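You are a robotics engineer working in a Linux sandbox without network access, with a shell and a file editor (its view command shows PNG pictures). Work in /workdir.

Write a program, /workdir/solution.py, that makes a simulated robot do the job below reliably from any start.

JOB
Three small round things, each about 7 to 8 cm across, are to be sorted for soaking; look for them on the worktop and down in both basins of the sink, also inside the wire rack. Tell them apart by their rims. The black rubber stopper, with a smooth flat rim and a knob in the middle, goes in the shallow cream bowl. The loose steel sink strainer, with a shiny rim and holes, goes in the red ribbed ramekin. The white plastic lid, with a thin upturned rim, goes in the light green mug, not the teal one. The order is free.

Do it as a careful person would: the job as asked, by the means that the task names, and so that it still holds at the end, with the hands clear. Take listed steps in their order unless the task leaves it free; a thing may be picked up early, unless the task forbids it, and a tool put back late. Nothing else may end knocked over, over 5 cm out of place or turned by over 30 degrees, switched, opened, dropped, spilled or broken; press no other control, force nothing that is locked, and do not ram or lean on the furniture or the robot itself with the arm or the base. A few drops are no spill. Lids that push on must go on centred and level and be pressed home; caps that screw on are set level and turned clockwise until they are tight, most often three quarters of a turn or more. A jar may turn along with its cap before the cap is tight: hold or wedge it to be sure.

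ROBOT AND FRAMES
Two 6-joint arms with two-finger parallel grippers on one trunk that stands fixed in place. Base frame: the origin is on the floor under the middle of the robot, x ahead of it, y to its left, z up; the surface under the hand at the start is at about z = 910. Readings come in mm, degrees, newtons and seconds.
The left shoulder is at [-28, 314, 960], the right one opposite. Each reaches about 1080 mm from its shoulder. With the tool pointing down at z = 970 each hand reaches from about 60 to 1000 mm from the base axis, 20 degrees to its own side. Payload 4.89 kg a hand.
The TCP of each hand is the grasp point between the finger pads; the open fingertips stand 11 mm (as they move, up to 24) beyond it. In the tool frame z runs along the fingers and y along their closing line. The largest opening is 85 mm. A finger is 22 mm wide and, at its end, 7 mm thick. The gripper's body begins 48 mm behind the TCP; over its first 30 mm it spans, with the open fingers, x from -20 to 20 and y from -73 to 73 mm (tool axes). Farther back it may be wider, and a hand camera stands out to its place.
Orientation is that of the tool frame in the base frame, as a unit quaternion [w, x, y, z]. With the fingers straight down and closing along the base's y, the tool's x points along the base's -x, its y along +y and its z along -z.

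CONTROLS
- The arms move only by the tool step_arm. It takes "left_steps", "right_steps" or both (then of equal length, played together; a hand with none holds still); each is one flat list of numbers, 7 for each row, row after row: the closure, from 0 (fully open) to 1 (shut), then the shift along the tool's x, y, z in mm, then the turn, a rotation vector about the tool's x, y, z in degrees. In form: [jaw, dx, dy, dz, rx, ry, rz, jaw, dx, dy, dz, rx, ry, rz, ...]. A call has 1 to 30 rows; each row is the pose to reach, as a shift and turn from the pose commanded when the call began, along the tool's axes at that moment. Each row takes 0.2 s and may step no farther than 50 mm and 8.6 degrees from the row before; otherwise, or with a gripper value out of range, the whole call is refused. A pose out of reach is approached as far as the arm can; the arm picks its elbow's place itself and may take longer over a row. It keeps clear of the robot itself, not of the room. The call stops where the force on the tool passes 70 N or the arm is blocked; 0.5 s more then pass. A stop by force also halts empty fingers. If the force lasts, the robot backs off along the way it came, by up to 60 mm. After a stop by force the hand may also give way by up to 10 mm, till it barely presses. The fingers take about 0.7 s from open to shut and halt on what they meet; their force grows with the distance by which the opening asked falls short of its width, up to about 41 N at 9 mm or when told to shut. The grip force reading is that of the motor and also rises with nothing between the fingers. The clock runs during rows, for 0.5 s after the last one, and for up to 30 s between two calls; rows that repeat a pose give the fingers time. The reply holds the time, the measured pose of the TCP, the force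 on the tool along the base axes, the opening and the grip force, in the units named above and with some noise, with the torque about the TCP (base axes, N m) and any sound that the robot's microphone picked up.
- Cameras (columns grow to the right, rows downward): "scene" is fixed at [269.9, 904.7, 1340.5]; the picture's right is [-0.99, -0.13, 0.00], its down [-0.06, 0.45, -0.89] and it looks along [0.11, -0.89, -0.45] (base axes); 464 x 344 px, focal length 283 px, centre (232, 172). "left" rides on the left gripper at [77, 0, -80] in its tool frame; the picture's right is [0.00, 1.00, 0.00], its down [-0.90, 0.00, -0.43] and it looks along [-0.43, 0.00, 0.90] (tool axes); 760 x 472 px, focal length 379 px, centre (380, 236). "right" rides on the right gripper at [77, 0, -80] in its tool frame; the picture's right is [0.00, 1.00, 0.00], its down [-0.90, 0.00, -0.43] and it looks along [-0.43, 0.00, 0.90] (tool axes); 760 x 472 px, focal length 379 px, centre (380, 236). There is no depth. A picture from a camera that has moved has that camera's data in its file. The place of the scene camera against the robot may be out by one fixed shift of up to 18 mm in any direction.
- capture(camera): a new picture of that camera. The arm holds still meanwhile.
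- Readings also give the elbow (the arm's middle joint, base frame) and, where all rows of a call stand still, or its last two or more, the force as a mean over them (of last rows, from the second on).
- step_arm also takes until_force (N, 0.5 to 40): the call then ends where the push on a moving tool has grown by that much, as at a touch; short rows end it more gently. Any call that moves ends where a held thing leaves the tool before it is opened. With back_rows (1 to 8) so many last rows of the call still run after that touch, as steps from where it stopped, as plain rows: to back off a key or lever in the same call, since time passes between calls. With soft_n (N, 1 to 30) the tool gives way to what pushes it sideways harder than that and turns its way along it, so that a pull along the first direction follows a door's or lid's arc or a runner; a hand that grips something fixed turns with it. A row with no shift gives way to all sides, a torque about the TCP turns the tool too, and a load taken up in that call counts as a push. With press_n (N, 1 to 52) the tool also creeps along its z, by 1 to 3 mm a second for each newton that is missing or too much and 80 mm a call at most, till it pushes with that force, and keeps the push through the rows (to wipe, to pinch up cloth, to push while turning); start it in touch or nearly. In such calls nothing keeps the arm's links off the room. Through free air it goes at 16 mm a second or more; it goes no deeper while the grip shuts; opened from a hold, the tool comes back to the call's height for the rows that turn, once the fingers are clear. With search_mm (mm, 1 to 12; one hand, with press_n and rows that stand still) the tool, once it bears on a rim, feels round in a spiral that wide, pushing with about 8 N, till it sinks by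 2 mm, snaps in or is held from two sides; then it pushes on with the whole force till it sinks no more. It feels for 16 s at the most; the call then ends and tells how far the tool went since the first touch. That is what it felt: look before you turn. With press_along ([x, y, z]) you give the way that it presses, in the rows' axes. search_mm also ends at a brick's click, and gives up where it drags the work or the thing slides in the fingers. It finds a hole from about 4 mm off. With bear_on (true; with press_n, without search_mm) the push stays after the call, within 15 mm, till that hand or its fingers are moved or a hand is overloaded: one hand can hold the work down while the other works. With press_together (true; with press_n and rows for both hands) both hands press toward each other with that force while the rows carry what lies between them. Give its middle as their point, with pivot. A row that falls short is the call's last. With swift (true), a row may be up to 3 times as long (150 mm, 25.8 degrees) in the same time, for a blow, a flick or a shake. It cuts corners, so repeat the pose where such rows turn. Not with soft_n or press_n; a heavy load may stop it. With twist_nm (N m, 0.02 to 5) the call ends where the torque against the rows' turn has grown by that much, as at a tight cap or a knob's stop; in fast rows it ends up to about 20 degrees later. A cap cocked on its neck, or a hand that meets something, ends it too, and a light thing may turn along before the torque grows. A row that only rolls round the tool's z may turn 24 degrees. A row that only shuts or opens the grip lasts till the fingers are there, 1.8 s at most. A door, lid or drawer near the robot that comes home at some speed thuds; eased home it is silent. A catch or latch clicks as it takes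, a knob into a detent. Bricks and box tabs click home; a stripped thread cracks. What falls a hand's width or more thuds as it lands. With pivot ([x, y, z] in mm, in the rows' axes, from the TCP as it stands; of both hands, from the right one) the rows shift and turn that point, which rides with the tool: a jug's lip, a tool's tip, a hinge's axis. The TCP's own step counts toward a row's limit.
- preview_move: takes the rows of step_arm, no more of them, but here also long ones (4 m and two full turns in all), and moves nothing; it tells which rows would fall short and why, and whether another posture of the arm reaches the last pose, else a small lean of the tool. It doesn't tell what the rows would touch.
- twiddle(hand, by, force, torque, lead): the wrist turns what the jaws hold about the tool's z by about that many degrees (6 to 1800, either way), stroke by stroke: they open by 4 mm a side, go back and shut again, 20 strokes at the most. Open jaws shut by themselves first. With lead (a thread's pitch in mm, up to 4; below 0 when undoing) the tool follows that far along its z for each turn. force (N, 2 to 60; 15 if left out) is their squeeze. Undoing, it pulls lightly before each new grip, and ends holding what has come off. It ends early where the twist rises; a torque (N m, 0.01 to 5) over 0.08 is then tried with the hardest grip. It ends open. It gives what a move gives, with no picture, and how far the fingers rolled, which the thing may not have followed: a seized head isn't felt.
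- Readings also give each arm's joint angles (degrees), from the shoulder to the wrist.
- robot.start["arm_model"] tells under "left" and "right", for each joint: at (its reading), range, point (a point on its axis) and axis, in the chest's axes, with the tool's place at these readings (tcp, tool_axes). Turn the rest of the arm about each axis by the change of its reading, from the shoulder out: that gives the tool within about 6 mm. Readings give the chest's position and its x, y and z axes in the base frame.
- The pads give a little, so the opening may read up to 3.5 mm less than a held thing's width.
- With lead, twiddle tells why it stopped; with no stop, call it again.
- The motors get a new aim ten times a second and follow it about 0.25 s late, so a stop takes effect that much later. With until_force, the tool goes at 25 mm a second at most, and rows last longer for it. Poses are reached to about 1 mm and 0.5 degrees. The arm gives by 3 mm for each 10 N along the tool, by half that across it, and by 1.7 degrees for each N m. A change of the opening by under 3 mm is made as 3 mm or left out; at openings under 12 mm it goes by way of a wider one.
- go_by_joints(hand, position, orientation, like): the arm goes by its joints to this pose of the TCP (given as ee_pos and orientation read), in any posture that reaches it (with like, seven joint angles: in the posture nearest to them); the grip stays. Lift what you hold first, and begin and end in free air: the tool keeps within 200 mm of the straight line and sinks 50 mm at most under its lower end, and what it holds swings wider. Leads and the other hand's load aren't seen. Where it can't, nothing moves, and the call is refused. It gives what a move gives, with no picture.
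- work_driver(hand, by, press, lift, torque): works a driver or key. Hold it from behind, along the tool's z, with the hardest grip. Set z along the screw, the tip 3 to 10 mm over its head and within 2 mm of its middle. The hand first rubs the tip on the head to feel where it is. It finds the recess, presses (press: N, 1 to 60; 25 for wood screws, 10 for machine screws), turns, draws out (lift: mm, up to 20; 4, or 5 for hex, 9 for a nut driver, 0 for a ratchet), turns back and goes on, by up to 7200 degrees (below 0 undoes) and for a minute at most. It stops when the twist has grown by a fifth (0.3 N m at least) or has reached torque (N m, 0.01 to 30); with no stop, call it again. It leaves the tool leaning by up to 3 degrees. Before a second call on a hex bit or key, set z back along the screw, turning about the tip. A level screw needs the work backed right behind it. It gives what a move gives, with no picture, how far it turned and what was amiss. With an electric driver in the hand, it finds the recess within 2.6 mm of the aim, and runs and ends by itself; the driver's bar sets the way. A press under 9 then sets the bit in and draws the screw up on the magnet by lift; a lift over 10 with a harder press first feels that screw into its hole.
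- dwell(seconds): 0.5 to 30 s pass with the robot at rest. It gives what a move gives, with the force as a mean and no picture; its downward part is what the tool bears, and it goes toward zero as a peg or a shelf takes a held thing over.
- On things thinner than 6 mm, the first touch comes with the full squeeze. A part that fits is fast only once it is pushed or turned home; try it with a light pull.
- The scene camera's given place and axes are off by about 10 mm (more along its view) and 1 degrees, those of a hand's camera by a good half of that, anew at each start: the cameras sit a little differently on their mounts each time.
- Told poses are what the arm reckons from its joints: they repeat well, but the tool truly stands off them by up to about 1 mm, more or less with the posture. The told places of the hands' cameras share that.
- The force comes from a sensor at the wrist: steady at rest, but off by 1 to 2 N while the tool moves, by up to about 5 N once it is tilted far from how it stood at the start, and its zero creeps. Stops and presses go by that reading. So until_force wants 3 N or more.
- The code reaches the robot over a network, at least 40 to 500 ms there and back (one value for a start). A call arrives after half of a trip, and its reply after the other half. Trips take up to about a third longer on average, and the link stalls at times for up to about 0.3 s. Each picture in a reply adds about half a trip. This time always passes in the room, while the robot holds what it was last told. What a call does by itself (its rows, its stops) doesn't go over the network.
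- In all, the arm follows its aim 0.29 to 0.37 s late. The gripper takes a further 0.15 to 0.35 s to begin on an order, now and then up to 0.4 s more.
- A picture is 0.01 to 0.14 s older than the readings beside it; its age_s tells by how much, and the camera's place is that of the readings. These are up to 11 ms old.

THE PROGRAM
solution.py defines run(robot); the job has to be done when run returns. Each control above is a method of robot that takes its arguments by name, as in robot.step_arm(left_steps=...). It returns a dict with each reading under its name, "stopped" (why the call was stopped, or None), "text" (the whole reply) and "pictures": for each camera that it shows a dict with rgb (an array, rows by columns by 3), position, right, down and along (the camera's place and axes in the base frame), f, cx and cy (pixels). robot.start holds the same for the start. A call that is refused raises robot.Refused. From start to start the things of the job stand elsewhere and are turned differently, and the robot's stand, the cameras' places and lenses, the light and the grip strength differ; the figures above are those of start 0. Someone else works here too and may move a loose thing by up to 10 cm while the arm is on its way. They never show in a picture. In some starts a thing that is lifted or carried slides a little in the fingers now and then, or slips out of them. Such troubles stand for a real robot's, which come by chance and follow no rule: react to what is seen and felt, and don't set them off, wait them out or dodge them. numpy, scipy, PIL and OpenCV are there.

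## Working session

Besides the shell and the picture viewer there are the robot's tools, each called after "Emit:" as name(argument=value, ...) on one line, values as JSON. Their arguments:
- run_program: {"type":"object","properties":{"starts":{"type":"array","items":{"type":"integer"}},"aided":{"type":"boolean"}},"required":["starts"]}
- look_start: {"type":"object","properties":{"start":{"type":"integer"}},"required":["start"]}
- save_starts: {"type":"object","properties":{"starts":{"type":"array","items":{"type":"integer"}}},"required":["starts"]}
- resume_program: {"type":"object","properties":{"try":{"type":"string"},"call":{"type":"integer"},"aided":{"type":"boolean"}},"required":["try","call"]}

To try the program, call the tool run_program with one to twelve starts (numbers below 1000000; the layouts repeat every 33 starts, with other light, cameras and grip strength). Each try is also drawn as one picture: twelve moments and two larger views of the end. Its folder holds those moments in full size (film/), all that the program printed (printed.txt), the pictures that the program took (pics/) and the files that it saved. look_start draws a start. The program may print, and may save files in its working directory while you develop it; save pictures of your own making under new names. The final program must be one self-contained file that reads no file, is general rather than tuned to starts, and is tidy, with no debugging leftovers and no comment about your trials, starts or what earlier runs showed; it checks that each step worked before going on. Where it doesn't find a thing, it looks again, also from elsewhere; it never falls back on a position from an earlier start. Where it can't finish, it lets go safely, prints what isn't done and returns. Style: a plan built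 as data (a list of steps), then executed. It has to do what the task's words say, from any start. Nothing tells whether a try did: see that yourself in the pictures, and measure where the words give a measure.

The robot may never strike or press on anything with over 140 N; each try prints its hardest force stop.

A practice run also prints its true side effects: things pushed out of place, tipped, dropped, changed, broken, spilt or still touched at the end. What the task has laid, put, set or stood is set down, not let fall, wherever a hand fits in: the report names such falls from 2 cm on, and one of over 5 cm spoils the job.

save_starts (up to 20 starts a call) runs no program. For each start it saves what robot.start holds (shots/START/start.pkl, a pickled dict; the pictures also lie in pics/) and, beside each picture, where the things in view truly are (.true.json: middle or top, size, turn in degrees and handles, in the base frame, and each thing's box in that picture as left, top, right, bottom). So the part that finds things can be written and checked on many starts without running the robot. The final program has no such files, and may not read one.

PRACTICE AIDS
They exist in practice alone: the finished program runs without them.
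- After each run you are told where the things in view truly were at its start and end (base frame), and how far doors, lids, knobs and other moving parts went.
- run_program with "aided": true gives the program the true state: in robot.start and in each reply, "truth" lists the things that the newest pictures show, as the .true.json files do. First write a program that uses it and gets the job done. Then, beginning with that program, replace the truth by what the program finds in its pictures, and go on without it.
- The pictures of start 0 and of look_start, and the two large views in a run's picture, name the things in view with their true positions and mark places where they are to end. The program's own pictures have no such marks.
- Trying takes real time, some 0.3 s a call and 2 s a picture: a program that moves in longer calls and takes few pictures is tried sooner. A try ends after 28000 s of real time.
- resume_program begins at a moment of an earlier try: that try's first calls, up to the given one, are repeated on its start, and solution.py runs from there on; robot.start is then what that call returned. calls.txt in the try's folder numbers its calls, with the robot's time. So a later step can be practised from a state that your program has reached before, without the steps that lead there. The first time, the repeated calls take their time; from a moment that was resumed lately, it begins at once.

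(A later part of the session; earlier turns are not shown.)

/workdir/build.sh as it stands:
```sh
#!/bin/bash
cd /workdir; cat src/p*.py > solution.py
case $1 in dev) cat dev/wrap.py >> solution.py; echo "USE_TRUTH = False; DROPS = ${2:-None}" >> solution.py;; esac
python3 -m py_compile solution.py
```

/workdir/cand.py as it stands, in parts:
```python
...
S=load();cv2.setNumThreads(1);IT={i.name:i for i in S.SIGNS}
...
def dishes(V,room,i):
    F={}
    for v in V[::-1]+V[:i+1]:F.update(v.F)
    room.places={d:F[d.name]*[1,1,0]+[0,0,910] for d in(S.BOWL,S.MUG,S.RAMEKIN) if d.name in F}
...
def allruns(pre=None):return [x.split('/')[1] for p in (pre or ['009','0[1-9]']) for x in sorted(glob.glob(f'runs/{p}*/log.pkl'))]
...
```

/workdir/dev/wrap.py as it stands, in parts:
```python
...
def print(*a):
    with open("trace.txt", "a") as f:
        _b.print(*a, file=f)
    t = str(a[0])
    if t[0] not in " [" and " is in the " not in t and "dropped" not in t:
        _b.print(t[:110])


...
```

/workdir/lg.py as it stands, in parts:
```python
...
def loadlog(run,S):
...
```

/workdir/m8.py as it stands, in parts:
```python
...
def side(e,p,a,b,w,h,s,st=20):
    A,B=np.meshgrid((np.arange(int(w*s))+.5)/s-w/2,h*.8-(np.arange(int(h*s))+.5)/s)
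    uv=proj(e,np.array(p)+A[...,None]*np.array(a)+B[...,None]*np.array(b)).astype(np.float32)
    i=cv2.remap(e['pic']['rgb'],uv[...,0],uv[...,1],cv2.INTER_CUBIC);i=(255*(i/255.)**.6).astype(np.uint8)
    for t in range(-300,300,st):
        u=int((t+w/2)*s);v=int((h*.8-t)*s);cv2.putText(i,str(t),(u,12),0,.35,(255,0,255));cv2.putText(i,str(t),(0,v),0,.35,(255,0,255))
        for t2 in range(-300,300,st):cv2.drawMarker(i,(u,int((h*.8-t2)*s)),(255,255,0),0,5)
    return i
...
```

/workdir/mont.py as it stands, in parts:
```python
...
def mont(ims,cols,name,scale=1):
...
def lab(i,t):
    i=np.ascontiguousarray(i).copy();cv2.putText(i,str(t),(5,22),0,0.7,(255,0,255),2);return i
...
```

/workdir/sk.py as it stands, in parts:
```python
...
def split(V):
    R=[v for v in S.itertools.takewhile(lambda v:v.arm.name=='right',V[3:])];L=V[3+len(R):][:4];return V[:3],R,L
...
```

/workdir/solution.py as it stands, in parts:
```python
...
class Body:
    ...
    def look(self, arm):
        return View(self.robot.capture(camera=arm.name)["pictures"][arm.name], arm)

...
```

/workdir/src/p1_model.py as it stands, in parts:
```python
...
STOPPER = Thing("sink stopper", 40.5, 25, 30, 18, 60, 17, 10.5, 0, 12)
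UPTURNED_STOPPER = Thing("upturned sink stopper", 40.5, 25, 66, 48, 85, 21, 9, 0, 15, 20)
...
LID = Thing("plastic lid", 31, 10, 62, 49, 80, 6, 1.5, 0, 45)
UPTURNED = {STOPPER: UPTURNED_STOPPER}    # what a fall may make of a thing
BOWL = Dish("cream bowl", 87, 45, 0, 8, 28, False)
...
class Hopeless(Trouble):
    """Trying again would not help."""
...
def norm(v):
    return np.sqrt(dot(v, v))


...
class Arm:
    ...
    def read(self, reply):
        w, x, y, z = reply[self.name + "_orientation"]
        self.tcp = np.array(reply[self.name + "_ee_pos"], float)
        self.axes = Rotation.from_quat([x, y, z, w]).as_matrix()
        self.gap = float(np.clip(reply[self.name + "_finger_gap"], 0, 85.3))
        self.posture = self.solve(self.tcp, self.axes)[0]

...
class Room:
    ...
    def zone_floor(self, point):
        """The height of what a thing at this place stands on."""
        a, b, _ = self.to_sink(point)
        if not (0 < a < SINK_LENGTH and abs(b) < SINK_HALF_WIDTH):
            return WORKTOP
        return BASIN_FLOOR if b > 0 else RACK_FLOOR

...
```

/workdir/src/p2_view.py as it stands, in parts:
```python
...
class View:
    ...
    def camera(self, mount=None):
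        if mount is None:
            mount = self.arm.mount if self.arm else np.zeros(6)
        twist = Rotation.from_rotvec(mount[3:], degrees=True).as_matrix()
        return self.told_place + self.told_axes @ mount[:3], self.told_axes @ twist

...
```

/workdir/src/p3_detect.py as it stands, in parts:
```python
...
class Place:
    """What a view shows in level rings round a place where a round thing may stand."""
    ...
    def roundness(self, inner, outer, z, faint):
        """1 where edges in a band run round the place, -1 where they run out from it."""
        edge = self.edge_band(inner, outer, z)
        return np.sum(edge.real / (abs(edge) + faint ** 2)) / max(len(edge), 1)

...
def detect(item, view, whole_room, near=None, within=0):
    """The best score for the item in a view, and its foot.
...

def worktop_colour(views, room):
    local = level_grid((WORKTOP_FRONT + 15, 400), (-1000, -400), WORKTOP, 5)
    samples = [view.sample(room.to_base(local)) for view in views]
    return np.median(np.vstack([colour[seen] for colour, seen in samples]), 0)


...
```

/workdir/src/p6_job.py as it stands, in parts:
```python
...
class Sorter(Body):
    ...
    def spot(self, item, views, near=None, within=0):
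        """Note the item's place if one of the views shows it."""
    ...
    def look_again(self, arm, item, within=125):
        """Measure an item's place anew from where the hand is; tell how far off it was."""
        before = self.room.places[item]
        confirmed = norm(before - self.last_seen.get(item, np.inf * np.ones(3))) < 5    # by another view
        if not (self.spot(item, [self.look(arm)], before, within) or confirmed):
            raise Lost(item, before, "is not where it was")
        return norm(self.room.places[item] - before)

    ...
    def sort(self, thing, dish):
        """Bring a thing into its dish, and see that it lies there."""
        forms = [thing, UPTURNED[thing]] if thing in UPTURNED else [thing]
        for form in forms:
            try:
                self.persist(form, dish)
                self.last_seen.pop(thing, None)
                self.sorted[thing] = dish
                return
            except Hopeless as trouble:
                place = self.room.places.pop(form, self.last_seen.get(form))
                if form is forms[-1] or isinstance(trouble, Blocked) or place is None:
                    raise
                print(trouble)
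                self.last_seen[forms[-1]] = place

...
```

View /workdir/v/a.png

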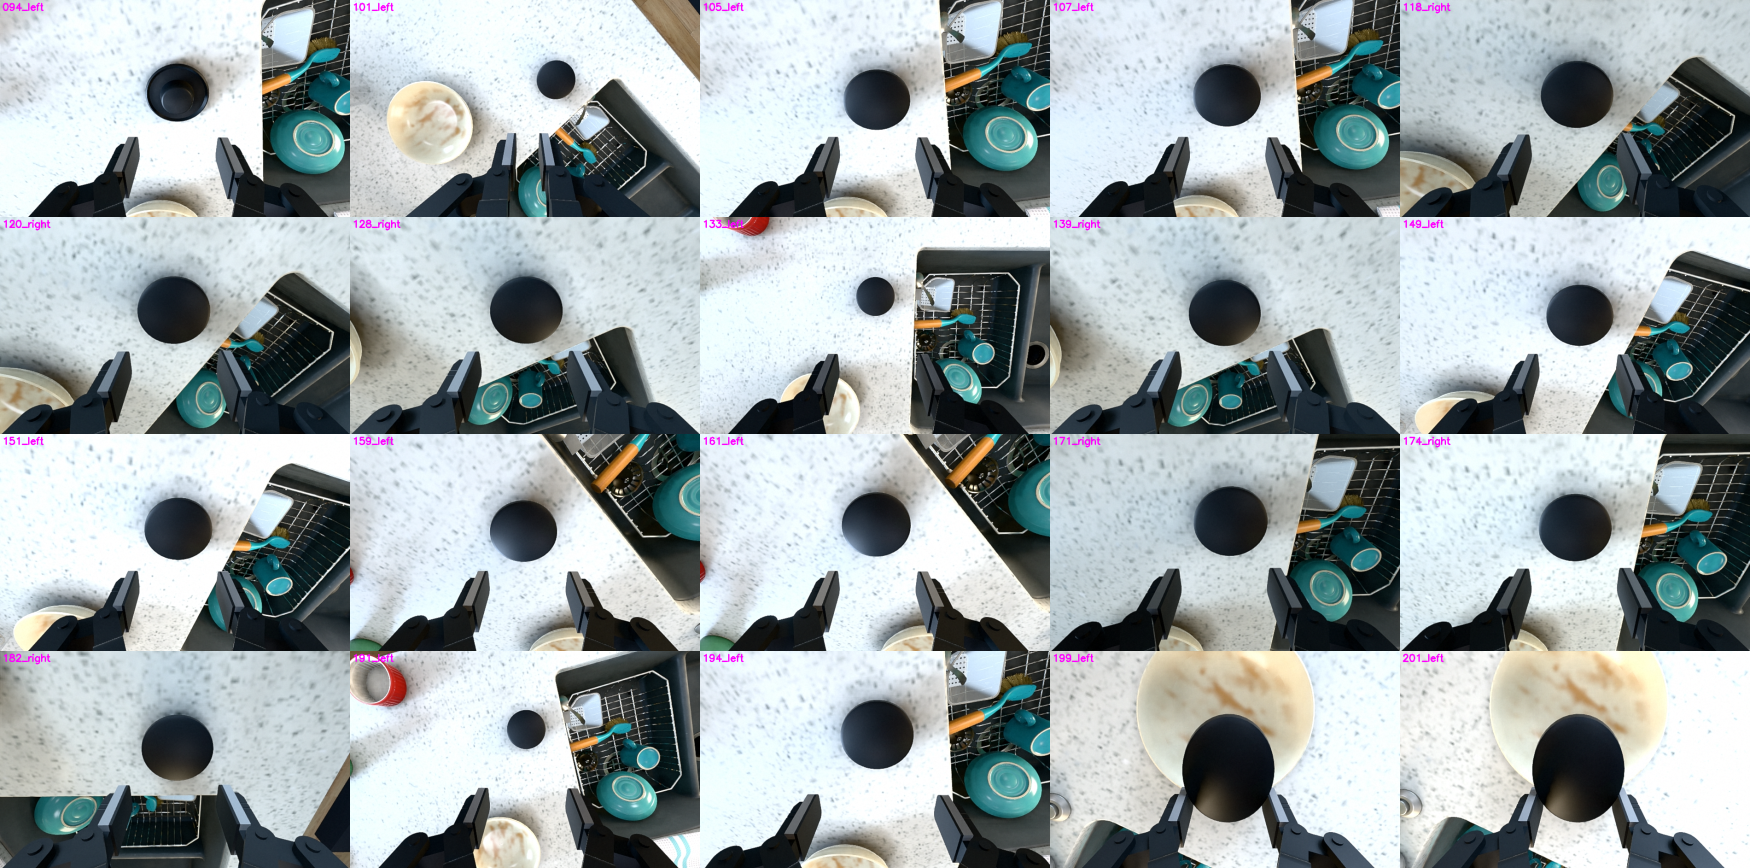

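```bash
cd /workdir && cat common.py mont.py dev/wrap.py && for s in 2025 2028 2030 2036 2033; do echo $s; ls runs/024_start$s/pics | grep png | sed -n 15,26p | tr '\n' ' '; echo; done
```

```text
import json,pickle,glob,numpy as np
def load(parts=None):
    import types,sys
    m=types.ModuleType('sol');sys.modules['sol']=m
    exec(compile(''.join(open(f).read() for f in sorted(glob.glob('/workdir/src/p*.py'))),'sol','exec'),m.__dict__);return m
def truth(s):
    s%=33;T={}
    for c in ('scene','left','right'):
        for t in json.load(open(f'/workdir/shots/{s}/pics/000_{c}.true.json'))['things']:T[t['name']]=t
    a=np.radians(T["sink strainer"]["yaw"]+90);R=np.array([[np.cos(a),-np.sin(a)],[np.sin(a),np.cos(a)]])
    o=np.array(T['sink strainer']['centre'][:2])-R@[265,-290];return T,np.array([*o,a])
def feet(T):
    F={}
    for n,k in(('sink stopper',)*2,('sink strainer',)*2,('plastic lid',)*2,('cream bowl',)*2,('red ramekin','ramekin'),('light green mug','green mug')):
        if k not in T:continue
        t=T[k];p=np.array(t['centre'][:2]+[t['foot_top_z'][0]])
        if k=='green mug':a=np.radians(t['yaw']);p[:2]-=18.5*np.array([np.cos(a),np.sin(a)])
        F[n]=p
    return F
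import pickle,sys,cv2,numpy as np
def mont(ims,cols,name,scale=1):
    ims=[cv2.resize(i,None,fx=scale,fy=scale,interpolation=cv2.INTER_AREA if scale<1 else cv2.INTER_CUBIC) for i in ims]
    h=max(i.shape[0] for i in ims);w=max(i.shape[1] for i in ims)
    rows=(len(ims)+cols-1)//cols
    M=np.zeros((rows*h,cols*w,3),np.uint8)
    for k,i in enumerate(ims):
        if i.ndim==2: i=np.dstack([i]*3)
        M[k//cols*h:k//cols*h+i.shape[0],k%cols*w:k%cols*w+i.shape[1]]=i
    cv2.imwrite(name,M[...,::-1])
def lab(i,t):
    i=np.ascontiguousarray(i).copy();cv2.putText(i,str(t),(5,22),0,0.7,(255,0,255),2);return i
if __name__=='__main__':
    for a in range(0,33,3):
        ims=[]
        for s in range(a,a+3):
            d=pickle.load(open(f'shots/{s}/start.pkl','rb'))
            ims+= [lab(d['pictures'][c]['rgb'],s) for c in('right','left')]
        mont(ims,2,f'v/m{a}.png')
    for a in (0,12,24):
        mont([lab(pickle.load(open(f'shots/{s}/start.pkl','rb'))['pictures']['scene']['rgb'],s) for s in range(a,a+12)],4,f'v/s{a}.png')


# ================================================================ practice wrapper
import pickle as _pickle, time as _time
_run = run
_NAMES = {"upturned sink stopper": "sink stopper", "sink stopper": "sink stopper", "sink strainer": "sink strainer", "plastic lid": "plastic lid", "cream bowl": "cream bowl", "red ramekin": "ramekin", "light green mug": "green mug"}
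_T, _LOG, _S, _V = {}, [], {}, {}
import builtins as _b


def print(*a):
    with open("trace.txt", "a") as f:
        _b.print(*a, file=f)
    t = str(a[0])
    if t[0] not in " [" and " is in the " not in t and "dropped" not in t:
        _b.print(t[:110])


def _foot(item):
    t = _T.get(_NAMES[item.name])
    if t is None:
        return None
    p = np.array(list(t["centre"][:2]) + [t["foot_top_z"][0]], float)
    if item is MUG:
        a = np.radians(t["yaw"]); p[:2] -= 18.5 * np.array([np.cos(a), np.sin(a)])
    return p


class _Robot:
    def __init__(s, r):
        s.r, s.start, s.Refused, s.n, s.last = r, r.start, r.Refused, 0, r.start
        for t in r.start.get("truth") or []:
            _T[t["name"]] = t

    def __getattr__(s, name):
        def call(**k):
            r = getattr(s.r, name)(**k); s.n += 1; s.last = {**s.last, **r}
            for t in r.get("truth") or []:
                _T[t["name"]] = t
            if r.get("stopped") and "as much as was asked" not in r["stopped"]:
                print("   call", s.n, "STOPPED", r["stopped"], r["left_finger_gap"], r["right_finger_gap"])
            return r
        return call


def run(robot):
    global detect, inside_contrast
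    np.set_printoptions(precision=1, suppress=True, linewidth=200)
    rb = _Robot(robot)
    look = Body.look

    def logged(self, arm):
        import inspect
        v = look(self, arm); _S["b"] = self
        st = [f for f in inspect.stack(0)[1:7]]
        _LOG.append(dict(pic=rb.last["pictures"][arm.name], hand=arm.name, tcp=arm.tcp, axes=arm.axes, gap=arm.gap, call=rb.n,
                         hold=arm.hold and (arm.hold.thing.name, arm.hold.foot, arm.hold.axes), truth=rb.last.get("truth"),
                         stack=[f.function for f in st], places={i.name: p for i, p in self.room.places.items()}))
        v.index = len(_LOG) - 1
        if arm.hold and rb.last.get("truth"):
            t = _T[_NAMES[arm.hold.thing.name]]; h = arm.hold
            mid = arm.tcp + arm.axes @ (h.foot + h.axes[:, 2] * h.thing.height / 2)
            print("      in hand off", (np.array(t["centre"]) - mid) @ arm.axes, "tilt", t.get("tilt"), "model", round(float(np.degrees(np.arccos(min(1, arm.axes[2] @ h.axes[:, 2])))), 1))
        return v
    Body.look = logged
    real = detect

    def det(item, view, room, near=None, within=0):
        if USE_TRUTH:
            p = _foot(item)
            if p is None:
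                return 0, None
            p[2] = room.zone_floor(p)
            return 1, p
        sc, p = real(item, view, room, near, within)
        if near is not None or sc >= SIGNS[item].least:
            t = _foot(item)
            print(f"      pic {view.index} {item.name} {sc:.2f}", p, "" if t is None or p is None else f"err {p - t} at {room.to_sink(t).round()} tilt {_T[_NAMES[item.name]].get('tilt')}")
        return sc, p
    detect = det
    inside = inside_contrast

    def ins(thing, dish, view, room):
        t = _foot(thing) is not None and _foot(dish) is not None and norm((_foot(thing) - _foot(dish))[:2]) < dish.radius - 10
        r = inside(thing, dish, view, room)
        print("      inside", thing.name, round(float(r), 2), "truth", t)
        if _T:
            _V[thing.name] = (bool(t), round(float(r), 1), _T.get(_NAMES[thing.name], {}).get("tilt"))
        return r
    inside_contrast = ins
    for name in ("calibrate", "place_sink", "survey", "map_room", "search", "look_for", "choose_leg", "take", "let_go", "put_in", "put_down", "lies_in", "feel_towards", "set_gap", "clear_hands"):
        def wrap(name=name, f=getattr(Sorter, name)):
            def g(self, *a, **k):
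                t, r = _time.process_time(), "raised"
                try:
                    r = f(self, *a, **k)
                    return r
                finally:
                    arm = a[0] if a and isinstance(a[0], Arm) else None
                    x = ""
                    if arm: x = f"{arm.name} tcp {arm.tcp} lean {lean_of(arm.axes):.0f} gap {arm.gap} F {rb.last[arm.name + '_wrist_force']}"
                    if name == "feel_towards": x += f" aim {a[1]}"
                    if name == "calibrate": x = self.arms[k["hand"]].mount
                    if name == "place_sink": x = self.room.sink * [1, 1, 57.3]
                    if name == "choose_leg" and r != "raised": r = (r[0].name, r[1])
                    print(f"[{rb.n} t{rb.last['time']:.0f} cpu{_time.process_time() - t:.0f}] {name}", [i.name for i in a if isinstance(i, (Thing, Dish))], x, "" if r is None else f"-> {r}")
            return g
        setattr(Sorter, name, wrap())
    if DROPS:
        global ATTEMPTS
        ATTEMPTS = 16
        play, left, rng = Body.play, dict(zip((LID, STOPPER, STRAINER), DROPS)), np.random.default_rng()

        def dropping(self, arm, poses, **o):
            k = rng.geometric(1 / 22) - 1
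            if not (arm.hold and not o and left.get(arm.hold.thing) and k < len(poses)):
                return play(self, arm, poses, **o)
            h, self.CALL_ROWS = arm.hold, 20
            left[h.thing] -= 1
            if k > 12:
                play(self, arm, poses[:k - 8]); poses, k = poses[k - 8:], 8
            part, rows = (poses + poses[-1:] * 6)[:k + 6], []
            for n, (tcp, axes) in enumerate(part):
                rows += [arm.closure if n < k else max(0, 1 - (h.thing.width + 12) / 85), *((tcp - arm.tcp) @ arm.axes), *Rotation.from_matrix(arm.axes.T @ axes).as_rotvec(degrees=True)]
            arm.read(self.robot.step_arm(**{arm.name + "_steps": list(map(float, rows))}))
            del self.CALL_ROWS
            arm.hold, arm.closure = None, rows[-7]
            print("  DROP", h.thing.name, self.room.to_sink(part[k + 2][0] + part[k + 2][1] @ h.foot).round())
            raise Lost(h.thing, arm.tcp + arm.axes @ h.foot, "dropped")
        Body.play = dropping
    try:
        _run(rb)
    finally:
        _b.print(list(_V.values()))
        b = _S.get("b") or Body(robot)
        for e in _LOG:
            e["pic"] = dict(e["pic"], rgb=cv2.imencode(".png", e["pic"]["rgb"])[1])
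        _pickle.dump(dict(log=_LOG, mount={h: a.mount for h, a in b.arms.items()}, sink=b.room.sink, rack=None if b.room.rack_load is None else b.room.rack_load.astype(np.float16),
                          start={k: v for k, v in robot.start.items() if k != "pictures"}), open("log.pkl", "wb"))
2025
038_left.png 040_left.png 043_left.png 048_right.png 051_right.png 060_right.png 062_right.png 069_right.png 077_right.png 084_left.png 091_left.png 094_left.png 
2028
038_left.png 041_left.png 044_left.png 049_right.png 058_right.png 060_right.png 067_right.png 075_right.png 081_left.png 097_right.png 100_right.png 105_right.png 
2030
037_left.png 039_left.png 042_left.png 049_right.png 058_right.png 060_right.png 068_right.png 077_right.png 083_left.png 093_left.png 099_right.png 102_right.png 
2036
038_left.png 041_left.png 044_left.png 050_right.png 058_right.png 061_right.png 067_right.png 075_right.png 080_right.png 089_right.png 096_right.png 100_right.png 
2033
037_left.png 039_left.png 042_left.png 049_right.png 058_right.png 060_right.png 067_right.png 075_right.png 082_left.png 091_left.png 094_left.png 101_left.png 
```

```bash
cd /workdir && cat > lm.py <<'E'
import sys,glob,json,numpy as np
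from PIL import Image
from mont import *
ims=[]
for s in sys.argv[2:]:
    P=sorted(glob.glob(f'runs/{sys.argv[1]}_start{s}/pics/*.png'))[3:]
    for p in P[14:19]:
        ims.append(lab(np.array(Image.open(p).convert('RGB')),s+' '+p.split('/')[-1][:-4]))
mont(ims,5,'v/a.png',0.46)
E
python3 lm.py 024 2025 2027 2028 2030 2033 2036
```

```text
(no output)
```

View /workdir/v/a.png

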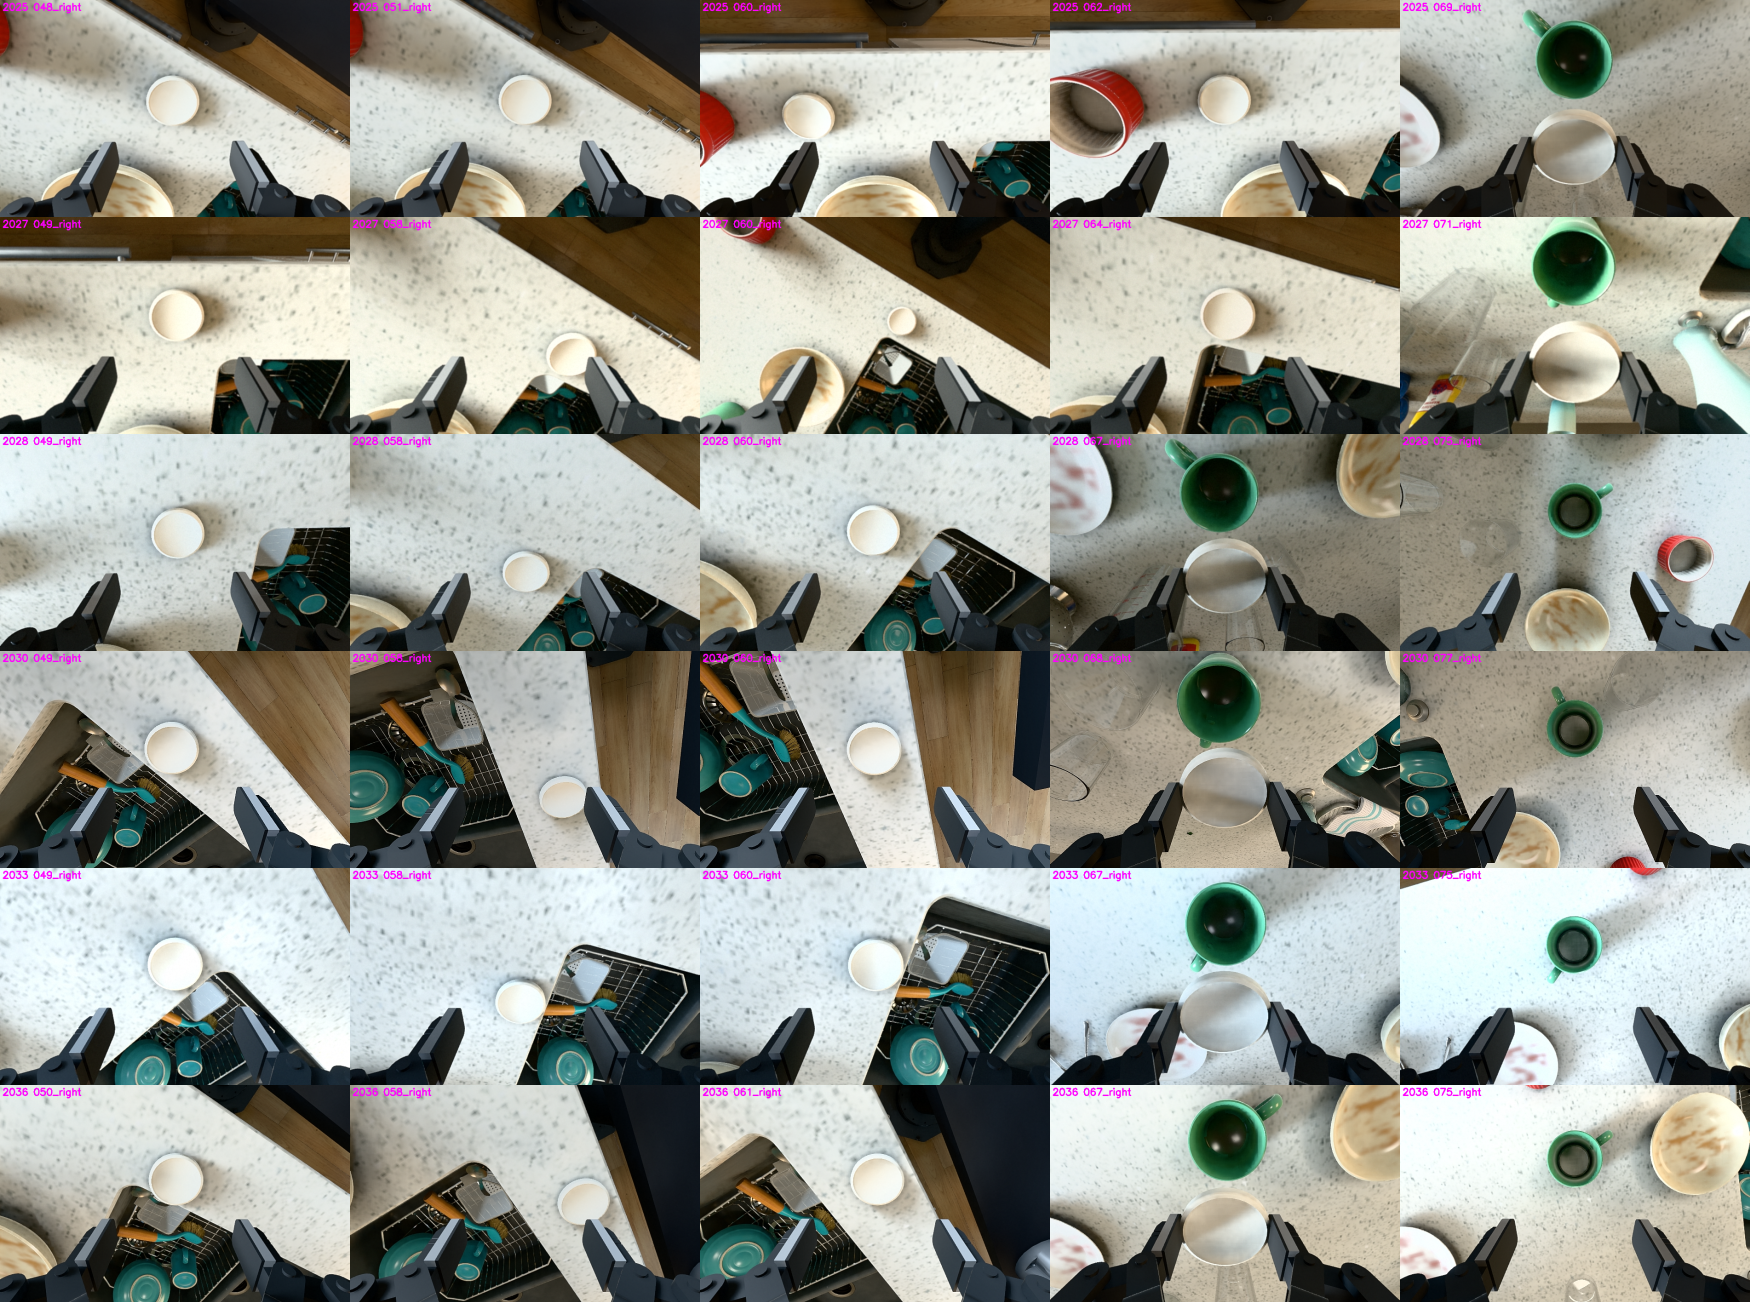

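```bash
cd /workdir && cat ev.py; ls runs/*/log.pkl | wc -l; ls runs/*/log.pkl | sed 's/_start.*//' | uniq -c; grep -l "upturned" runs/*/trace.txt runs/*/printed.txt
```

```text
from cand import *
def sc(a):
    r,names=a;V,room,A,D=loadlog(r,S);out=[]
    for x in one(r):
        if not any(n in x['item'] for n in names):continue
        it=IT[x['item']];b={0:(0,None),1:(0,None),2:(0,None)}
        for (s,p),l in zip(x['C'],x['lab']):
            if s>b[l][0]:
                s=s*np.nan_to_num(S.SIGNS[it].test(place(V,room,x,p)))
                if s>b[l][0]:b[l]=(float(s),p)
        out.append(dict(x,ts=b[1][0],te=None if b[1][1] is None else S.norm(b[1][1]-x['t']),fs=b[0][0],fp=b[0][1],fl=None if b[0][1] is None else room.to_sink(b[0][1]),ds=b[2][0],id=(r[:3]+r[9:],x['i'])))
    return out
if __name__=='__main__':
    names=sys.argv[1].split(',');runs=allruns(sys.argv[2:]);t=time.time();R=sum(Pool(2).map(sc,[(r,names) for r in runs],1),[]);pickle.dump(R,open('ev.pkl','wb'));print('time',round(time.time()-t))
    for it in S.SIGNS:
        X=[x for x in R if x['item']==it.name]
        if not X:continue
        print('==',it.name)
        for lbl,G in(('near',[x for x in X if x['vis']>.9 and x['dist']<330]),('far',[x for x in X if x['vis']>.9 and 330<=x['dist']<560]),('partnear',[x for x in X if .3<x['vis']<=.9 and x['dist']<330])):
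            if not G:continue
            E=[x['te'] for x in G if x['ts']>.2] or [0]
            print(' ',lbl,len(G),'score',np.percentile([x['ts'] for x in G],[0,10,50,90]).round(2),'err',np.percentile(E,[50,90,100]).round(1),'low',[(*x['id'],round(x['ts'],2)) for x in sorted(G,key=lambda x:x['ts'])[:4]])
        best={r[:3]+r[9:]:round(max([x['ts'] for x in X if x['run']==r and x['kind'] in('calibrate','survey')] or [0]),2) for r in runs};print('  survey best',sorted(best.items(),key=lambda x:x[1])[:6])
        print('  false',[(*x['id'],round(x['fs'],2),'T%.2f'%x['ts'],x['fl'].astype(int).tolist(),None if x['t'] is None else round(S.norm(x['fp']-x['t']))) for x in sorted(X,key=lambda x:-x['fs']*(x['fs']>x['ts']-.1))[:7] if x['fs']>0.1 and x['fs']>x['ts']-.1])
56
      1 runs/004
      1 runs/005
      1 runs/008
      1 runs/009
      4 runs/010
      6 runs/011
     12 runs/012
     12 runs/013
      6 runs/014
      6 runs/015
      6 runs/018
runs/015_start10/trace.txt
runs/015_start4/trace.txt
runs/015_start7/trace.txt
runs/018_start10/trace.txt
runs/018_start19/trace.txt
runs/015_start10/printed.txt
runs/015_start4/printed.txt
runs/015_start7/printed.txt
```

```bash
cd /workdir && sed -n 1,40p cand.py; cat lg.py 2>/dev/null | head -30
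```

```text
# all rim candidates in the logged views, labelled; cached per run
from lg import *
import sys,time,os
from multiprocessing import Pool
S=load();cv2.setNumThreads(1);IT={i.name:i for i in S.SIGNS}
def kind(v):return [s for s in v.e['stack'] if s not in('look_at','g','take_views','<genexpr>','spot','look_again')][0]
def dishes(V,room,i):
    F={}
    for v in V[::-1]+V[:i+1]:F.update(v.F)
    room.places={d:F[d.name]*[1,1,0]+[0,0,910] for d in(S.BOWL,S.MUG,S.RAMEKIN) if d.name in F}
def place(V,room,x,p):
    dishes(V,room,x['i']);it=IT[x['item']]
    return S.Place(V[x['i']],[r for f,_,r in S.zones(it,room) if abs(f-p[2])<.5][0],p)
def one(r):
    f=f'cache/{r}.pkl'
    if os.path.exists(f):return pickle.load(open(f,'rb'))
    V,room,A,D=loadlog(r,S);out=[]
    for v in V[:34]:
        if not v.T:continue
        dishes(V,room,v.index)
        for it in S.SIGNS:
            if v.hold and v.hold.thing is it or isinstance(it,S.Dish) and v.index%3:continue
            t=v.F.get(it.name);odd=t is not None and isinstance(it,S.Thing) and (v.T[it.name].get('tilt',0)%180>15 or it is S.LID and (t[2]>913 or t[2]<900))
            vis=0;C=[]
            for floor,rg,rm in S.zones(it,room):
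                if t is not None and not odd and abs(t[2]-floor)<6:
                    ring=t+S.circle(it.radius,24)+[0,0,S.SIGNS[it].rise];vis=(v.sample(ring[None])[1]&S.in_sight(rm,v,room.to_sink(ring[None]))).mean()
                rg=S.visible_part(v,rm,floor,*rg)
                if rg:C+=[c for c in S.rims(S.SIGNS[it],v,rm,floor,*rg) if not room.kept_out(c[1]+[0,0,10])]
            lab_=[0 if t is None else 2 if odd and S.norm((p-t)[:2])<45 else 1 if S.norm(p-t)<12 else 0 for s,p in C]
            out.append(dict(run=r,i=v.index,item=it.name,C=C,lab=lab_,vis=vis,t=t,dist=None if t is None else S.norm(t-v.camera()[0]),kind=kind(v)))
    pickle.dump(out,open(f,'wb'));return out
def allruns(pre=None):return [x.split('/')[1] for p in (pre or ['009','0[1-9]']) for x in sorted(glob.glob(f'runs/{p}*/log.pkl'))]
if __name__=='__main__':
    os.makedirs('cache',exist_ok=True);t=time.time();R=sum(Pool(2).map(one,allruns(sys.argv[1:]),1),[]);print(time.time()-t,len(R))
from common import *
import cv2
from mont import *
def loadlog(run,S):
    D=pickle.load(open(sorted(glob.glob(f'/workdir/runs/{run}/log.pkl')or glob.glob(f'/workdir/runs/{run}*/log.pkl'))[0],'rb'))
    A={h:S.Arm(h,D['start']) for h in('left','right')};room=S.Room(list(A.values()));room.set_sink(D['sink']);room.margin=30
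    if D['rack'] is not None:room.rack_load=D['rack'].astype(np.float32)
    IT={i.name:i for i in S.SIGNS};V=[]
    for i,e in enumerate(D['log']):
        a=A[e['hand']];a.mount=D['mount'][e['hand']];a.tcp,a.axes,a.gap=e['tcp'],e['axes'],e['gap']
        a.hold=e['hold'] and S.Hold(IT[e['hold'][0]],*e['hold'][1:])
        v=S.View(dict(e['pic'],rgb=cv2.imdecode(e['pic']['rgb'],1)),a);v.e=e;v.index=i;v.T={t['name']:t for t in e['truth'] or []};v.F=feet(v.T);V.append(v)
    for h in A:A[h].white=S.worktop_colour([v for v in V if v.arm.name==h and 'calibrate' in v.e['stack']],room)
    return V,room,A,D
if __name__=='__main__':
    import sys
    S=load();V,room,A,D=loadlog(sys.argv[1],S)
    idx=eval('np.r_['+sys.argv[2]+']') if len(sys.argv)>2 else range(len(V))
    idx=[i for i in idx if i<len(V)]
    n=len(idx);cols=6 if n>20 else 4 if n>6 else 3 if n>4 else 2
    mont([lab(V[i].rgb,f"{i} {[s for s in V[i].e['stack'] if s not in('look_at','g','take_views','<genexpr>','spot','look_again')][0]}") for i in idx],cols,'v/a.png',min(1,1750/760/cols))
```

```bash
cd /workdir && cat > up.py <<'E'
from cand import *
def f(r):
    V,room,A,D=loadlog(r,S);out=[]
    for v in V:
        st=v.e['stack']
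        if 'look_again' not in st or v.hold or 'sink stopper' not in v.F:continue
        t=v.F['sink stopper'].copy();t[2]=room.zone_floor(t)
        if S.norm(t-v.camera()[0])>330:continue
        pl=v.e['places'];p=pl.get('sink stopper',pl.get('upturned sink stopper'))
        if p is None or S.norm(p-v.tcp)>200:continue
        dishes(V,room,v.index)
        a,pa=S.detect(S.STOPPER,v,room,p,125);b,pb=S.detect(S.UPTURNED_STOPPER,v,room,p,125)
        q=pa if pa is not None else pb
        k=None if q is None else round(S.Place(v,room,q).roundness(18,20,24,0.02),2)
        ro=None if q is None else round(float(S.Place(v,room,q).roundness(30,36,8,0.02)),2)
        out.append((r,v.index,v.T['sink stopper'].get('tilt'),int(t[2]),round(a,2),round(b,2),k,ro))
    return out
if __name__=='__main__':
    R=sum(Pool(2).map(f,allruns(['01']),1),[]);pickle.dump(R,open('up.pkl','wb'))
    up=[x for x in R if (x[2] or 0)<20];dn=[x for x in R if (x[2] or 0)>=20]
    print(len(up),'upright; highest upturned scores');[print(x) for x in sorted(up,key=lambda x:-x[5])[:12]]
    print('lowest knob');[print(x) for x in sorted(up,key=lambda x:x[6] or 0)[:10]]
    print('tilted');[print(x) for x in dn]
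E
time python3 up.py 2>&1 | sed 's/np.float[0-9]*//g'
```

```text
110 upright; highest upturned scores
('014_start17', 53, 0, 638, (1.29), (1.26), (0.66), 0.41)
('015_start17', 21, 0, 638, (1.26), (1.25), (0.72), 0.4)
('010_start13', 19, 0, 638, (1.34), (1.1), (0.49), 0.16)
('018_start4', 26, 0, 638, (0.95), (1.04), (0.66), 0.41)
('015_start28', 18, 0, 638, (1.13), (0.92), (0.52), 0.21)
('013_start30', 19, 0, 638, (0.75), (0.9), (0.47), 0.26)
('013_start30', 20, 0, 638, (0.71), (0.9), (0.48), 0.24)
('013_start28', 19, 0, 638, (0.96), (0.89), (0.64), 0.29)
('014_start10', 23, 0, 638, (1.53), (0.86), (0.46), 0.32)
('012_start8', 17, 0, 638, (1.25), (0.7), (0.58), 0.36)
('014_start17', 39, 0, 638, (1.39), (0.7), (0.8), 0.33)
('014_start17', 41, 0, 638, (1.37), (0.7), (0.77), 0.33)
lowest knob
('014_start10', 25, 9, 910, (1.14), 0.0, (0.0), 0.0)
('018_start32', 23, 0, 910, (1.35), 0.0, (0.41), 0.59)
('013_start21', 17, 0, 638, (0.49), (0.4), (0.44), 0.24)
('014_start10', 23, 0, 638, (1.53), (0.86), (0.46), 0.32)
('012_start19', 20, 0, 910, (1.34), 0.0, (0.47), 0.51)
('013_start30', 19, 0, 638, (0.75), (0.9), (0.47), 0.26)
('013_start30', 20, 0, 638, (0.71), (0.9), (0.48), 0.24)
('015_start14', 21, 0, 910, (1.48), 0.0, (0.48), 0.39)
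('010_start13', 19, 0, 638, (1.34), (1.1), (0.49), 0.16)
('012_start10', 56, 0, 638, (1.47), (0.52), (0.49), 0.37)
tilted
('012_start16', 20, 31, 638, (1.07), 0.0, (0.5), 0.28)
('014_start4', 25, 180, 638, (0.43), (1.29), (0.1), 0.13)
('014_start4', 26, 180, 638, (0.4), (1.23), (-0.04), 0.15)
('014_start4', 33, 180, 638, (0.4), (1.33), (-0.05), 0.13)
('014_start4', 34, 180, 638, (0.37), (1.25), (0.01), 0.1)
('014_start4', 35, 180, 638, (0.36), (1.3), (-0.05), 0.14)
('014_start4', 36, 180, 638, (0.38), (1.33), (0.01), 0.15)
('014_start4', 37, 180, 638, (0.35), (1.33), (0.01), 0.11)
('014_start4', 38, 180, 638, (0.33), (1.32), (-0.02), 0.15)
('014_start4', 39, 180, 638, (0.39), (1.23), (0.0), 0.16)
('014_start4', 40, 180, 638, (0.39), (1.26), (-0.02), 0.1)
('014_start4', 41, 180, 638, (0.38), (1.3), (0.02), 0.13)
('014_start4', 42, 180, 638, (0.39), (1.21), (0.04), 0.11)
('014_start4', 43, 180, 638, (0.36), (1.29), (0.02), 0.12)
('014_start4', 44, 180, 638, (0.34), (1.32), (-0.01), 0.18)
('014_start4', 45, 180, 638, (0.36), (0.73), (0.0), 0.11)
('015_start10', 46, 180, 638, (0.38), (1.39), (-0.07), 0.16)
('015_start10', 48, 180, 638, (0.37), (1.4), (-0.05), 0.17)
('015_start10', 49, 180, 638, (0.38), (1.4), (-0.03), 0.31)
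('015_start10', 50, 180, 638, (0.54), (1.45), (0.13), 0.06)
('015_start10', 51, 180, 638, (0.45), (1.47), (0.01), 0.06)
('015_start10', 52, 180, 638, (0.62), (1.59), (0.15), 0.03)
('015_start10', 53, 180, 638, (0.58), (1.55), (0.12), 0.06)
('015_start10', 54, 180, 638, (0.36), (1.39), (-0.01), 0.21)
('015_start10', 56, 180, 638, (0.36), (1.38), (0.0), 0.18)
('015_start10', 57, 180, 638, (0.58), (1.47), (-0.05), 0.25)
('015_start10', 58, 180, 638, (0.55), (1.45), (-0.02), 0.24)
('015_start10', 59, 180, 638, (0.24), (1.51), (-0.03), 0.28)
('015_start10', 61, 180, 638, (0.4), (1.5), (-0.05), 0.25)
('015_start10', 63, 180, 638, (0.39), (1.52), (-0.07), 0.23)
('015_start10', 64, 180, 638, (0.48), (1.49), (0.09), 0.29)
('015_start10', 65, 180, 638, (0.42), (1.5), (-0.05), 0.28)
('015_start10', 67, 180, 638, (0.48), (1.47), (0.09), 0.26)
('015_start10', 68, 180, 638, (0.39), (1.5), (0.03), 0.25)
('015_start10', 69, 180, 638, (0.28), (0.83), (0.07), -0.03)
('015_start10', 71, 180, 638, (0.36), (1.38), (0.05), 0.36)
('015_start10', 72, 180, 638, (0.69), (1.48), (0.23), 0.09)
('015_start10', 73, 180, 638, (0.38), (1.43), (0.06), 0.32)
('015_start10', 74, 180, 638, (0.77), (1.53), (0.27), 0.05)
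('015_start10', 75, 180, 638, (0.42), (1.4), (0.04), 0.3)
('015_start10', 76, 180, 638, (0.73), (1.49), (0.24), 0.08)
('015_start10', 77, 180, 638, (0.4), (1.42), (0.01), 0.23)
('015_start10', 78, 180, 638, (0.76), (1.46), (0.28), 0.07)
('015_start10', 79, 180, 638, (0.39), (1.42), (0.01), 0.33)
('015_start10', 80, 180, 638, (0.4), (1.41), (-0.01), 0.24)
('015_start10', 81, 180, 638, (0.81), (1.46), (0.37), 0.21)
('015_start10', 82, 180, 638, (0.61), (1.34), (0.16), 0.45)
('015_start10', 83, 180, 638, (0.41), (1.45), (0.0), 0.31)
('015_start10', 84, 180, 638, (0.43), (1.43), (-0.0), 0.33)
('015_start10', 85, 180, 638, (0.6), (1.45), (0.22), 0.46)
('015_start10', 86, 180, 638, (0.38), (1.46), (0.02), 0.24)
('015_start10', 87, 180, 638, (0.37), (1.42), (-0.01), 0.23)
('015_start10', 88, 180, 638, (0.73), (1.36), (0.17), 0.41)
('015_start10', 89, 180, 638, (0.42), (1.45), (0.06), 0.27)
('015_start10', 90, 180, 638, (0.43), (1.44), (0.0), 0.32)
('015_start10', 91, 180, 638, (0.86), (1.36), (0.32), 0.43)
('015_start10', 92, 180, 638, (0.87), (1.41), (0.43), 0.32)
('015_start4', 66, 180, 638, (0.22), (1.33), (-0.04), 0.06)
('015_start4', 67, 180, 638, (0.4), (1.15), (0.08), 0.03)
('015_start4', 68, 180, 638, (0.36), (1.08), (-0.05), 0.04)
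('015_start4', 69, 180, 638, (0.36), (1.19), (-0.02), 0.07)
('015_start4', 70, 180, 638, (0.22), (1.15), (-0.04), 0.15)
('015_start4', 71, 180, 638, (0.23), (1.29), (0.05), 0.12)
('015_start4', 72, 180, 638, (0.36), (1.2), (-0.02), 0.05)
('015_start4', 73, 180, 638, (0.35), (1.04), (-0.0), 0.06)
('015_start4', 74, 180, 638, (0.23), (1.23), (0.04), 0.04)
('015_start4', 75, 180, 638, (0.22), (1.32), (-0.02), 0.07)
('015_start4', 76, 180, 638, (0.34), (1.04), (0.04), 0.04)
('015_start4', 77, 180, 638, (0.22), (0.97), (0.02), 0.09)
('015_start4', 78, 180, 638, (0.41), (1.2), (-0.04), 0.2)
('015_start4', 79, 180, 638, (0.38), (1.1), (0.04), 0.09)
('015_start4', 80, 180, 638, (0.36), (1.1), (0.02), 0.07)
('015_start4', 81, 180, 638, (0.22), (1.23), (0.04), 0.13)
('018_start10', 33, 180, 910, (0.47), (1.2), (0.06), 0.07)
('018_start10', 34, 180, 910, (0.43), (1.16), (-0.02), 0.02)
('018_start10', 35, 180, 910, (0.43), (1.09), (0.01), -0.0)
('018_start10', 36, 180, 910, (0.5), (1.27), (0.06), 0.02)
('018_start10', 37, 180, 910, (0.5), (1.3), (0.01), 0.05)
('018_start10', 38, 180, 910, (0.43), (1.21), (0.04), 0.01)
('018_start10', 39, 180, 910, (0.47), (1.22), (0.09), 0.01)
('018_start10', 40, 180, 910, (0.27), (0.69), (0.02), -0.02)
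('018_start10', 87, 180, 910, (0.46), (1.27), (0.02), 0.04)
('018_start19', 38, 180, 638, (0.27), (1.36), (0.08), 0.29)
('018_start19', 48, 180, 638, (0.3), (1.34), (0.08), 0.22)
('018_start19', 49, 180, 638, (0.47), (1.35), (-0.04), 0.1)
('018_start19', 50, 180, 638, (0.37), (1.31), (-0.06), 0.12)
('018_start19', 60, 180, 638, (0.46), (1.35), (-0.0), 0.18)
('018_start19', 61, 180, 638, (0.45), (1.34), (0.02), 0.23)
('018_start19', 62, 180, 638, (0.33), (1.37), (-0.04), 0.39)
('018_start19', 72, 180, 638, (0.2), (1.36), (-0.01), 0.35)
('018_start19', 82, 180, 638, (0.32), (1.31), (0.09), 0.19)
('018_start19', 83, 180, 638, (0.31), (1.29), (0.04), 0.33)
('018_start19', 84, 180, 638, (0.46), (1.34), (-0.06), 0.09)
('018_start19', 85, 180, 638, (0.45), (1.39), (-0.05), 0.08)
('018_start19', 100, 180, 638, (0.45), (1.34), (-0.07), -0.02)
('018_start19', 101, 180, 638, (0.28), (1.3), (-0.05), 0.2)
('018_start19', 102, 180, 638, (0.28), (1.37), (0.01), 0.23)
('018_start19', 105, 180, 638, (0.36), (1.47), (-0.01), 0.27)
('018_start19', 106, 180, 910, (0.49), (1.58), (-0.01), 0.03)
('018_start19', 107, 180, 910, (0.48), (1.56), (-0.02), 0.01)
real	0m43.049s
user	1m11.872s
sys	0m11.844s
```

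```bash
cd /workdir && cp solution.py dev/solution_v024.py && cp -r src dev/src_v024 && python3 - <<'E'
import re
def sub(f,a,b):
    s=open(f).read();assert s.count(a)==1,(f,a,s.count(a));open(f,'w').write(s.replace(a,b))
sub('src/p1_model.py','UPTURNED = {STOPPER: UPTURNED_STOPPER}    # what a fall may make of a thing',
 'TURNED_OVER = {STOPPER: UPTURNED_STOPPER, UPTURNED_STOPPER: STOPPER}    # what a fall may make of a thing')
sub('src/p3_detect.py','''def worktop_colour(views, room):''','''def is_turned_over(item, view, room):
    """Whether a close view of a thing looks much more like its other side."""
    if item not in TURNED_OVER:
        return False
    own, other = (detect(form, view, room, room.places[item], 15)[0] for form in (item, TURNED_OVER[item]))
    return other > max(1.6 * own, 0.8)


def worktop_colour(views, room):''')
sub('src/p6_job.py','''        before = self.room.places[item]
        confirmed = norm(before - self.last_seen.get(item, np.inf * np.ones(3))) < 5    # by another view
        if not (self.spot(item, [self.look(arm)], before, within) or confirmed):
''','''        before, view = self.room.places[item], self.look(arm)
        confirmed = norm(before - self.last_seen.get(item, np.inf * np.ones(3))) < 5    # by another view
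        seen = self.spot(item, [view], before, within)
        if is_turned_over(item, view, self.room):
            raise Hopeless(f"the {item.name} has turned over")
        if not (seen or confirmed):
''')
sub('src/p6_job.py','''        """Bring a thing into its dish, and see that it lies there."""
        forms = [thing, UPTURNED[thing]] if thing in UPTURNED else [thing]
        for form in forms:
''','''        """Bring a thing into its dish, whichever way up it has fallen, and see that it lies there."""
        forms = [thing, TURNED_OVER[thing], thing] if thing in TURNED_OVER else [thing]
        for form, following in zip(forms, forms[1:] + [None]):
''')
sub('src/p6_job.py','''                if form is forms[-1] or isinstance(trouble, Blocked) or place is None:''','''                if following is None or place is None or isinstance(trouble, Blocked):''')
sub('src/p6_job.py','''self.last_seen[forms[-1]] = place''','''self.last_seen[following] = place''')
E
cat > up.py <<'E'
from cand import *
def f(r):
    V,room,A,D=loadlog(r,S);out=[]
    for v in V:
        st=v.e['stack']
        if 'look_again' not in st or v.hold or 'sink stopper' not in v.F:continue
        t=v.F['sink stopper'].copy();t[2]=room.zone_floor(t)
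        pl=v.e['places'];p=pl.get('sink stopper',pl.get('upturned sink stopper'))
        if p is None or S.norm(p-v.tcp)>200:continue
        dishes(V,room,v.index);row=[]
        for it in (S.STOPPER,S.UPTURNED_STOPPER):
            a,pa=S.detect(it,v,room,p,125);q=pa if a>=.42 else p
            own,other=(S.detect(f,v,room,q,15)[0] for f in (it,S.TURNED_OVER[it]))
            room.places[it]=q;row.append((round(float(own),2),round(float(other),2),bool(S.is_turned_over(it,v,room))));del room.places[it]
        out.append((r,v.index,v.T['sink stopper'].get('tilt'),int(t[2]),*row))
    return out
if __name__=='__main__':
    R=sum(Pool(2).map(f,allruns(['009','01']),1),[]);pickle.dump(R,open('up.pkl','wb'))
    up=[x for x in R if (x[2] or 0)<90];dn=[x for x in R if (x[2] or 0)>=90]
    print(len(up),'upright: called upturned',sum(x[4][2] for x in up),' called back upright',sum(x[5][2] for x in up))
    print(len(dn),'upturned: called upturned',sum(x[4][2] for x in dn),' called back upright',sum(x[5][2] for x in dn))
    [print(x) for x in sorted(up,key=lambda x:-x[4][1]/(x[4][0]+.01))[:6]];print()
    [print(x) for x in sorted(dn,key=lambda x:x[4][1]/(x[4][0]+.01))[:10]];print()
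    [print(x) for x in sorted(dn,key=lambda x:-x[5][1]/(x[5][0]+.01))[:4]]
E
time python3 up.py
```

```text
123 upright: called upturned 0  called back upright 88
99 upturned: called upturned 95  called back upright 0
('013_start30', 20, 0, 638, (0.71, 0.91, False), (0.91, 0.55, False))
('013_start30', 19, 0, 638, (0.75, 0.9, False), (0.9, 0.75, False))
('018_start4', 26, 0, 638, (0.96, 1.04, False), (1.05, 0.95, False))
('014_start17', 53, 0, 638, (1.31, 1.27, False), (1.26, 1.28, False))
('015_start17', 21, 0, 638, (1.29, 1.25, False), (1.25, 0.75, False))
('013_start28', 19, 0, 638, (0.99, 0.89, False), (0.9, 0.98, False))

('015_start10', 91, 180, 638, (0.87, 1.39, False), (1.39, 0.88, False))
('015_start10', 92, 180, 638, (0.87, 1.4, True), (1.42, 0.87, False))
('015_start10', 81, 180, 638, (0.82, 1.44, True), (1.48, 0.78, False))
('015_start10', 88, 180, 638, (0.73, 1.37, True), (1.38, 0.73, False))
('015_start10', 74, 180, 638, (0.79, 1.5, True), (1.53, 0.78, False))
('015_start10', 78, 180, 638, (0.75, 1.44, True), (1.46, 0.75, False))
('014_start4', 45, 180, 638, (0.36, 0.73, False), (1.27, 0.35, False))
('015_start10', 76, 180, 638, (0.74, 1.48, True), (1.51, 0.73, False))
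('015_start10', 85, 180, 638, (0.68, 1.46, True), (1.48, 0.62, False))
('015_start10', 72, 180, 638, (0.67, 1.5, True), (1.54, 0.69, False))

('015_start10', 91, 180, 638, (0.87, 1.39, False), (1.39, 0.88, False))
('015_start10', 92, 180, 638, (0.87, 1.4, True), (1.42, 0.87, False))
('015_start10', 88, 180, 638, (0.73, 1.37, True), (1.38, 0.73, False))
('015_start10', 81, 180, 638, (0.82, 1.44, True), (1.48, 0.78, False))
real	1m57.867s
user	3m34.484s
sys	0m16.645s
```

```bash
cd /workdir && ./build.sh && diff dev/solution_v024.py solution.py; awk 'length>112' solution.py | wc -l; grep -n "UPTURNED\[" solution.py
```

```text
88c88
< UPTURNED = {STOPPER: UPTURNED_STOPPER}    # what a fall may make of a thing
---
> TURNED_OVER = {STOPPER: UPTURNED_STOPPER, UPTURNED_STOPPER: STOPPER}    # what a fall may make of a thing
906a907,914
> def is_turned_over(item, view, room):
>     """Whether a close view of a thing looks much more like its other side."""
>     if item not in TURNED_OVER:
>         return False
>     own, other = (detect(form, view, room, room.places[item], 15)[0] for form in (item, TURNED_OVER[item]))
>     return other > max(1.6 * own, 0.8)
> 
> 
1357c1365
<         before = self.room.places[item]
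---
>         before, view = self.room.places[item], self.look(arm)
1359c1367,1370
<         if not (self.spot(item, [self.look(arm)], before, within) or confirmed):
---
>         seen = self.spot(item, [view], before, within)
>         if is_turned_over(item, view, self.room):
>             raise Hopeless(f"the {item.name} has turned over")
>         if not (seen or confirmed):
1498,1500c1509,1511
<         """Bring a thing into its dish, and see that it lies there."""
<         forms = [thing, UPTURNED[thing]] if thing in UPTURNED else [thing]
<         for form in forms:
---
>         """Bring a thing into its dish, whichever way up it has fallen, and see that it lies there."""
>         forms = [thing, TURNED_OVER[thing], thing] if thing in TURNED_OVER else [thing]
>         for form, following in zip(forms, forms[1:] + [None]):
1508c1519
<                 if form is forms[-1] or isinstance(trouble, Blocked) or place is None:
---
>                 if following is None or place is None or isinstance(trouble, Blocked):
1511c1522
<                 self.last_seen[forms[-1]] = place
---
>                 self.last_seen[following] = place
0
```

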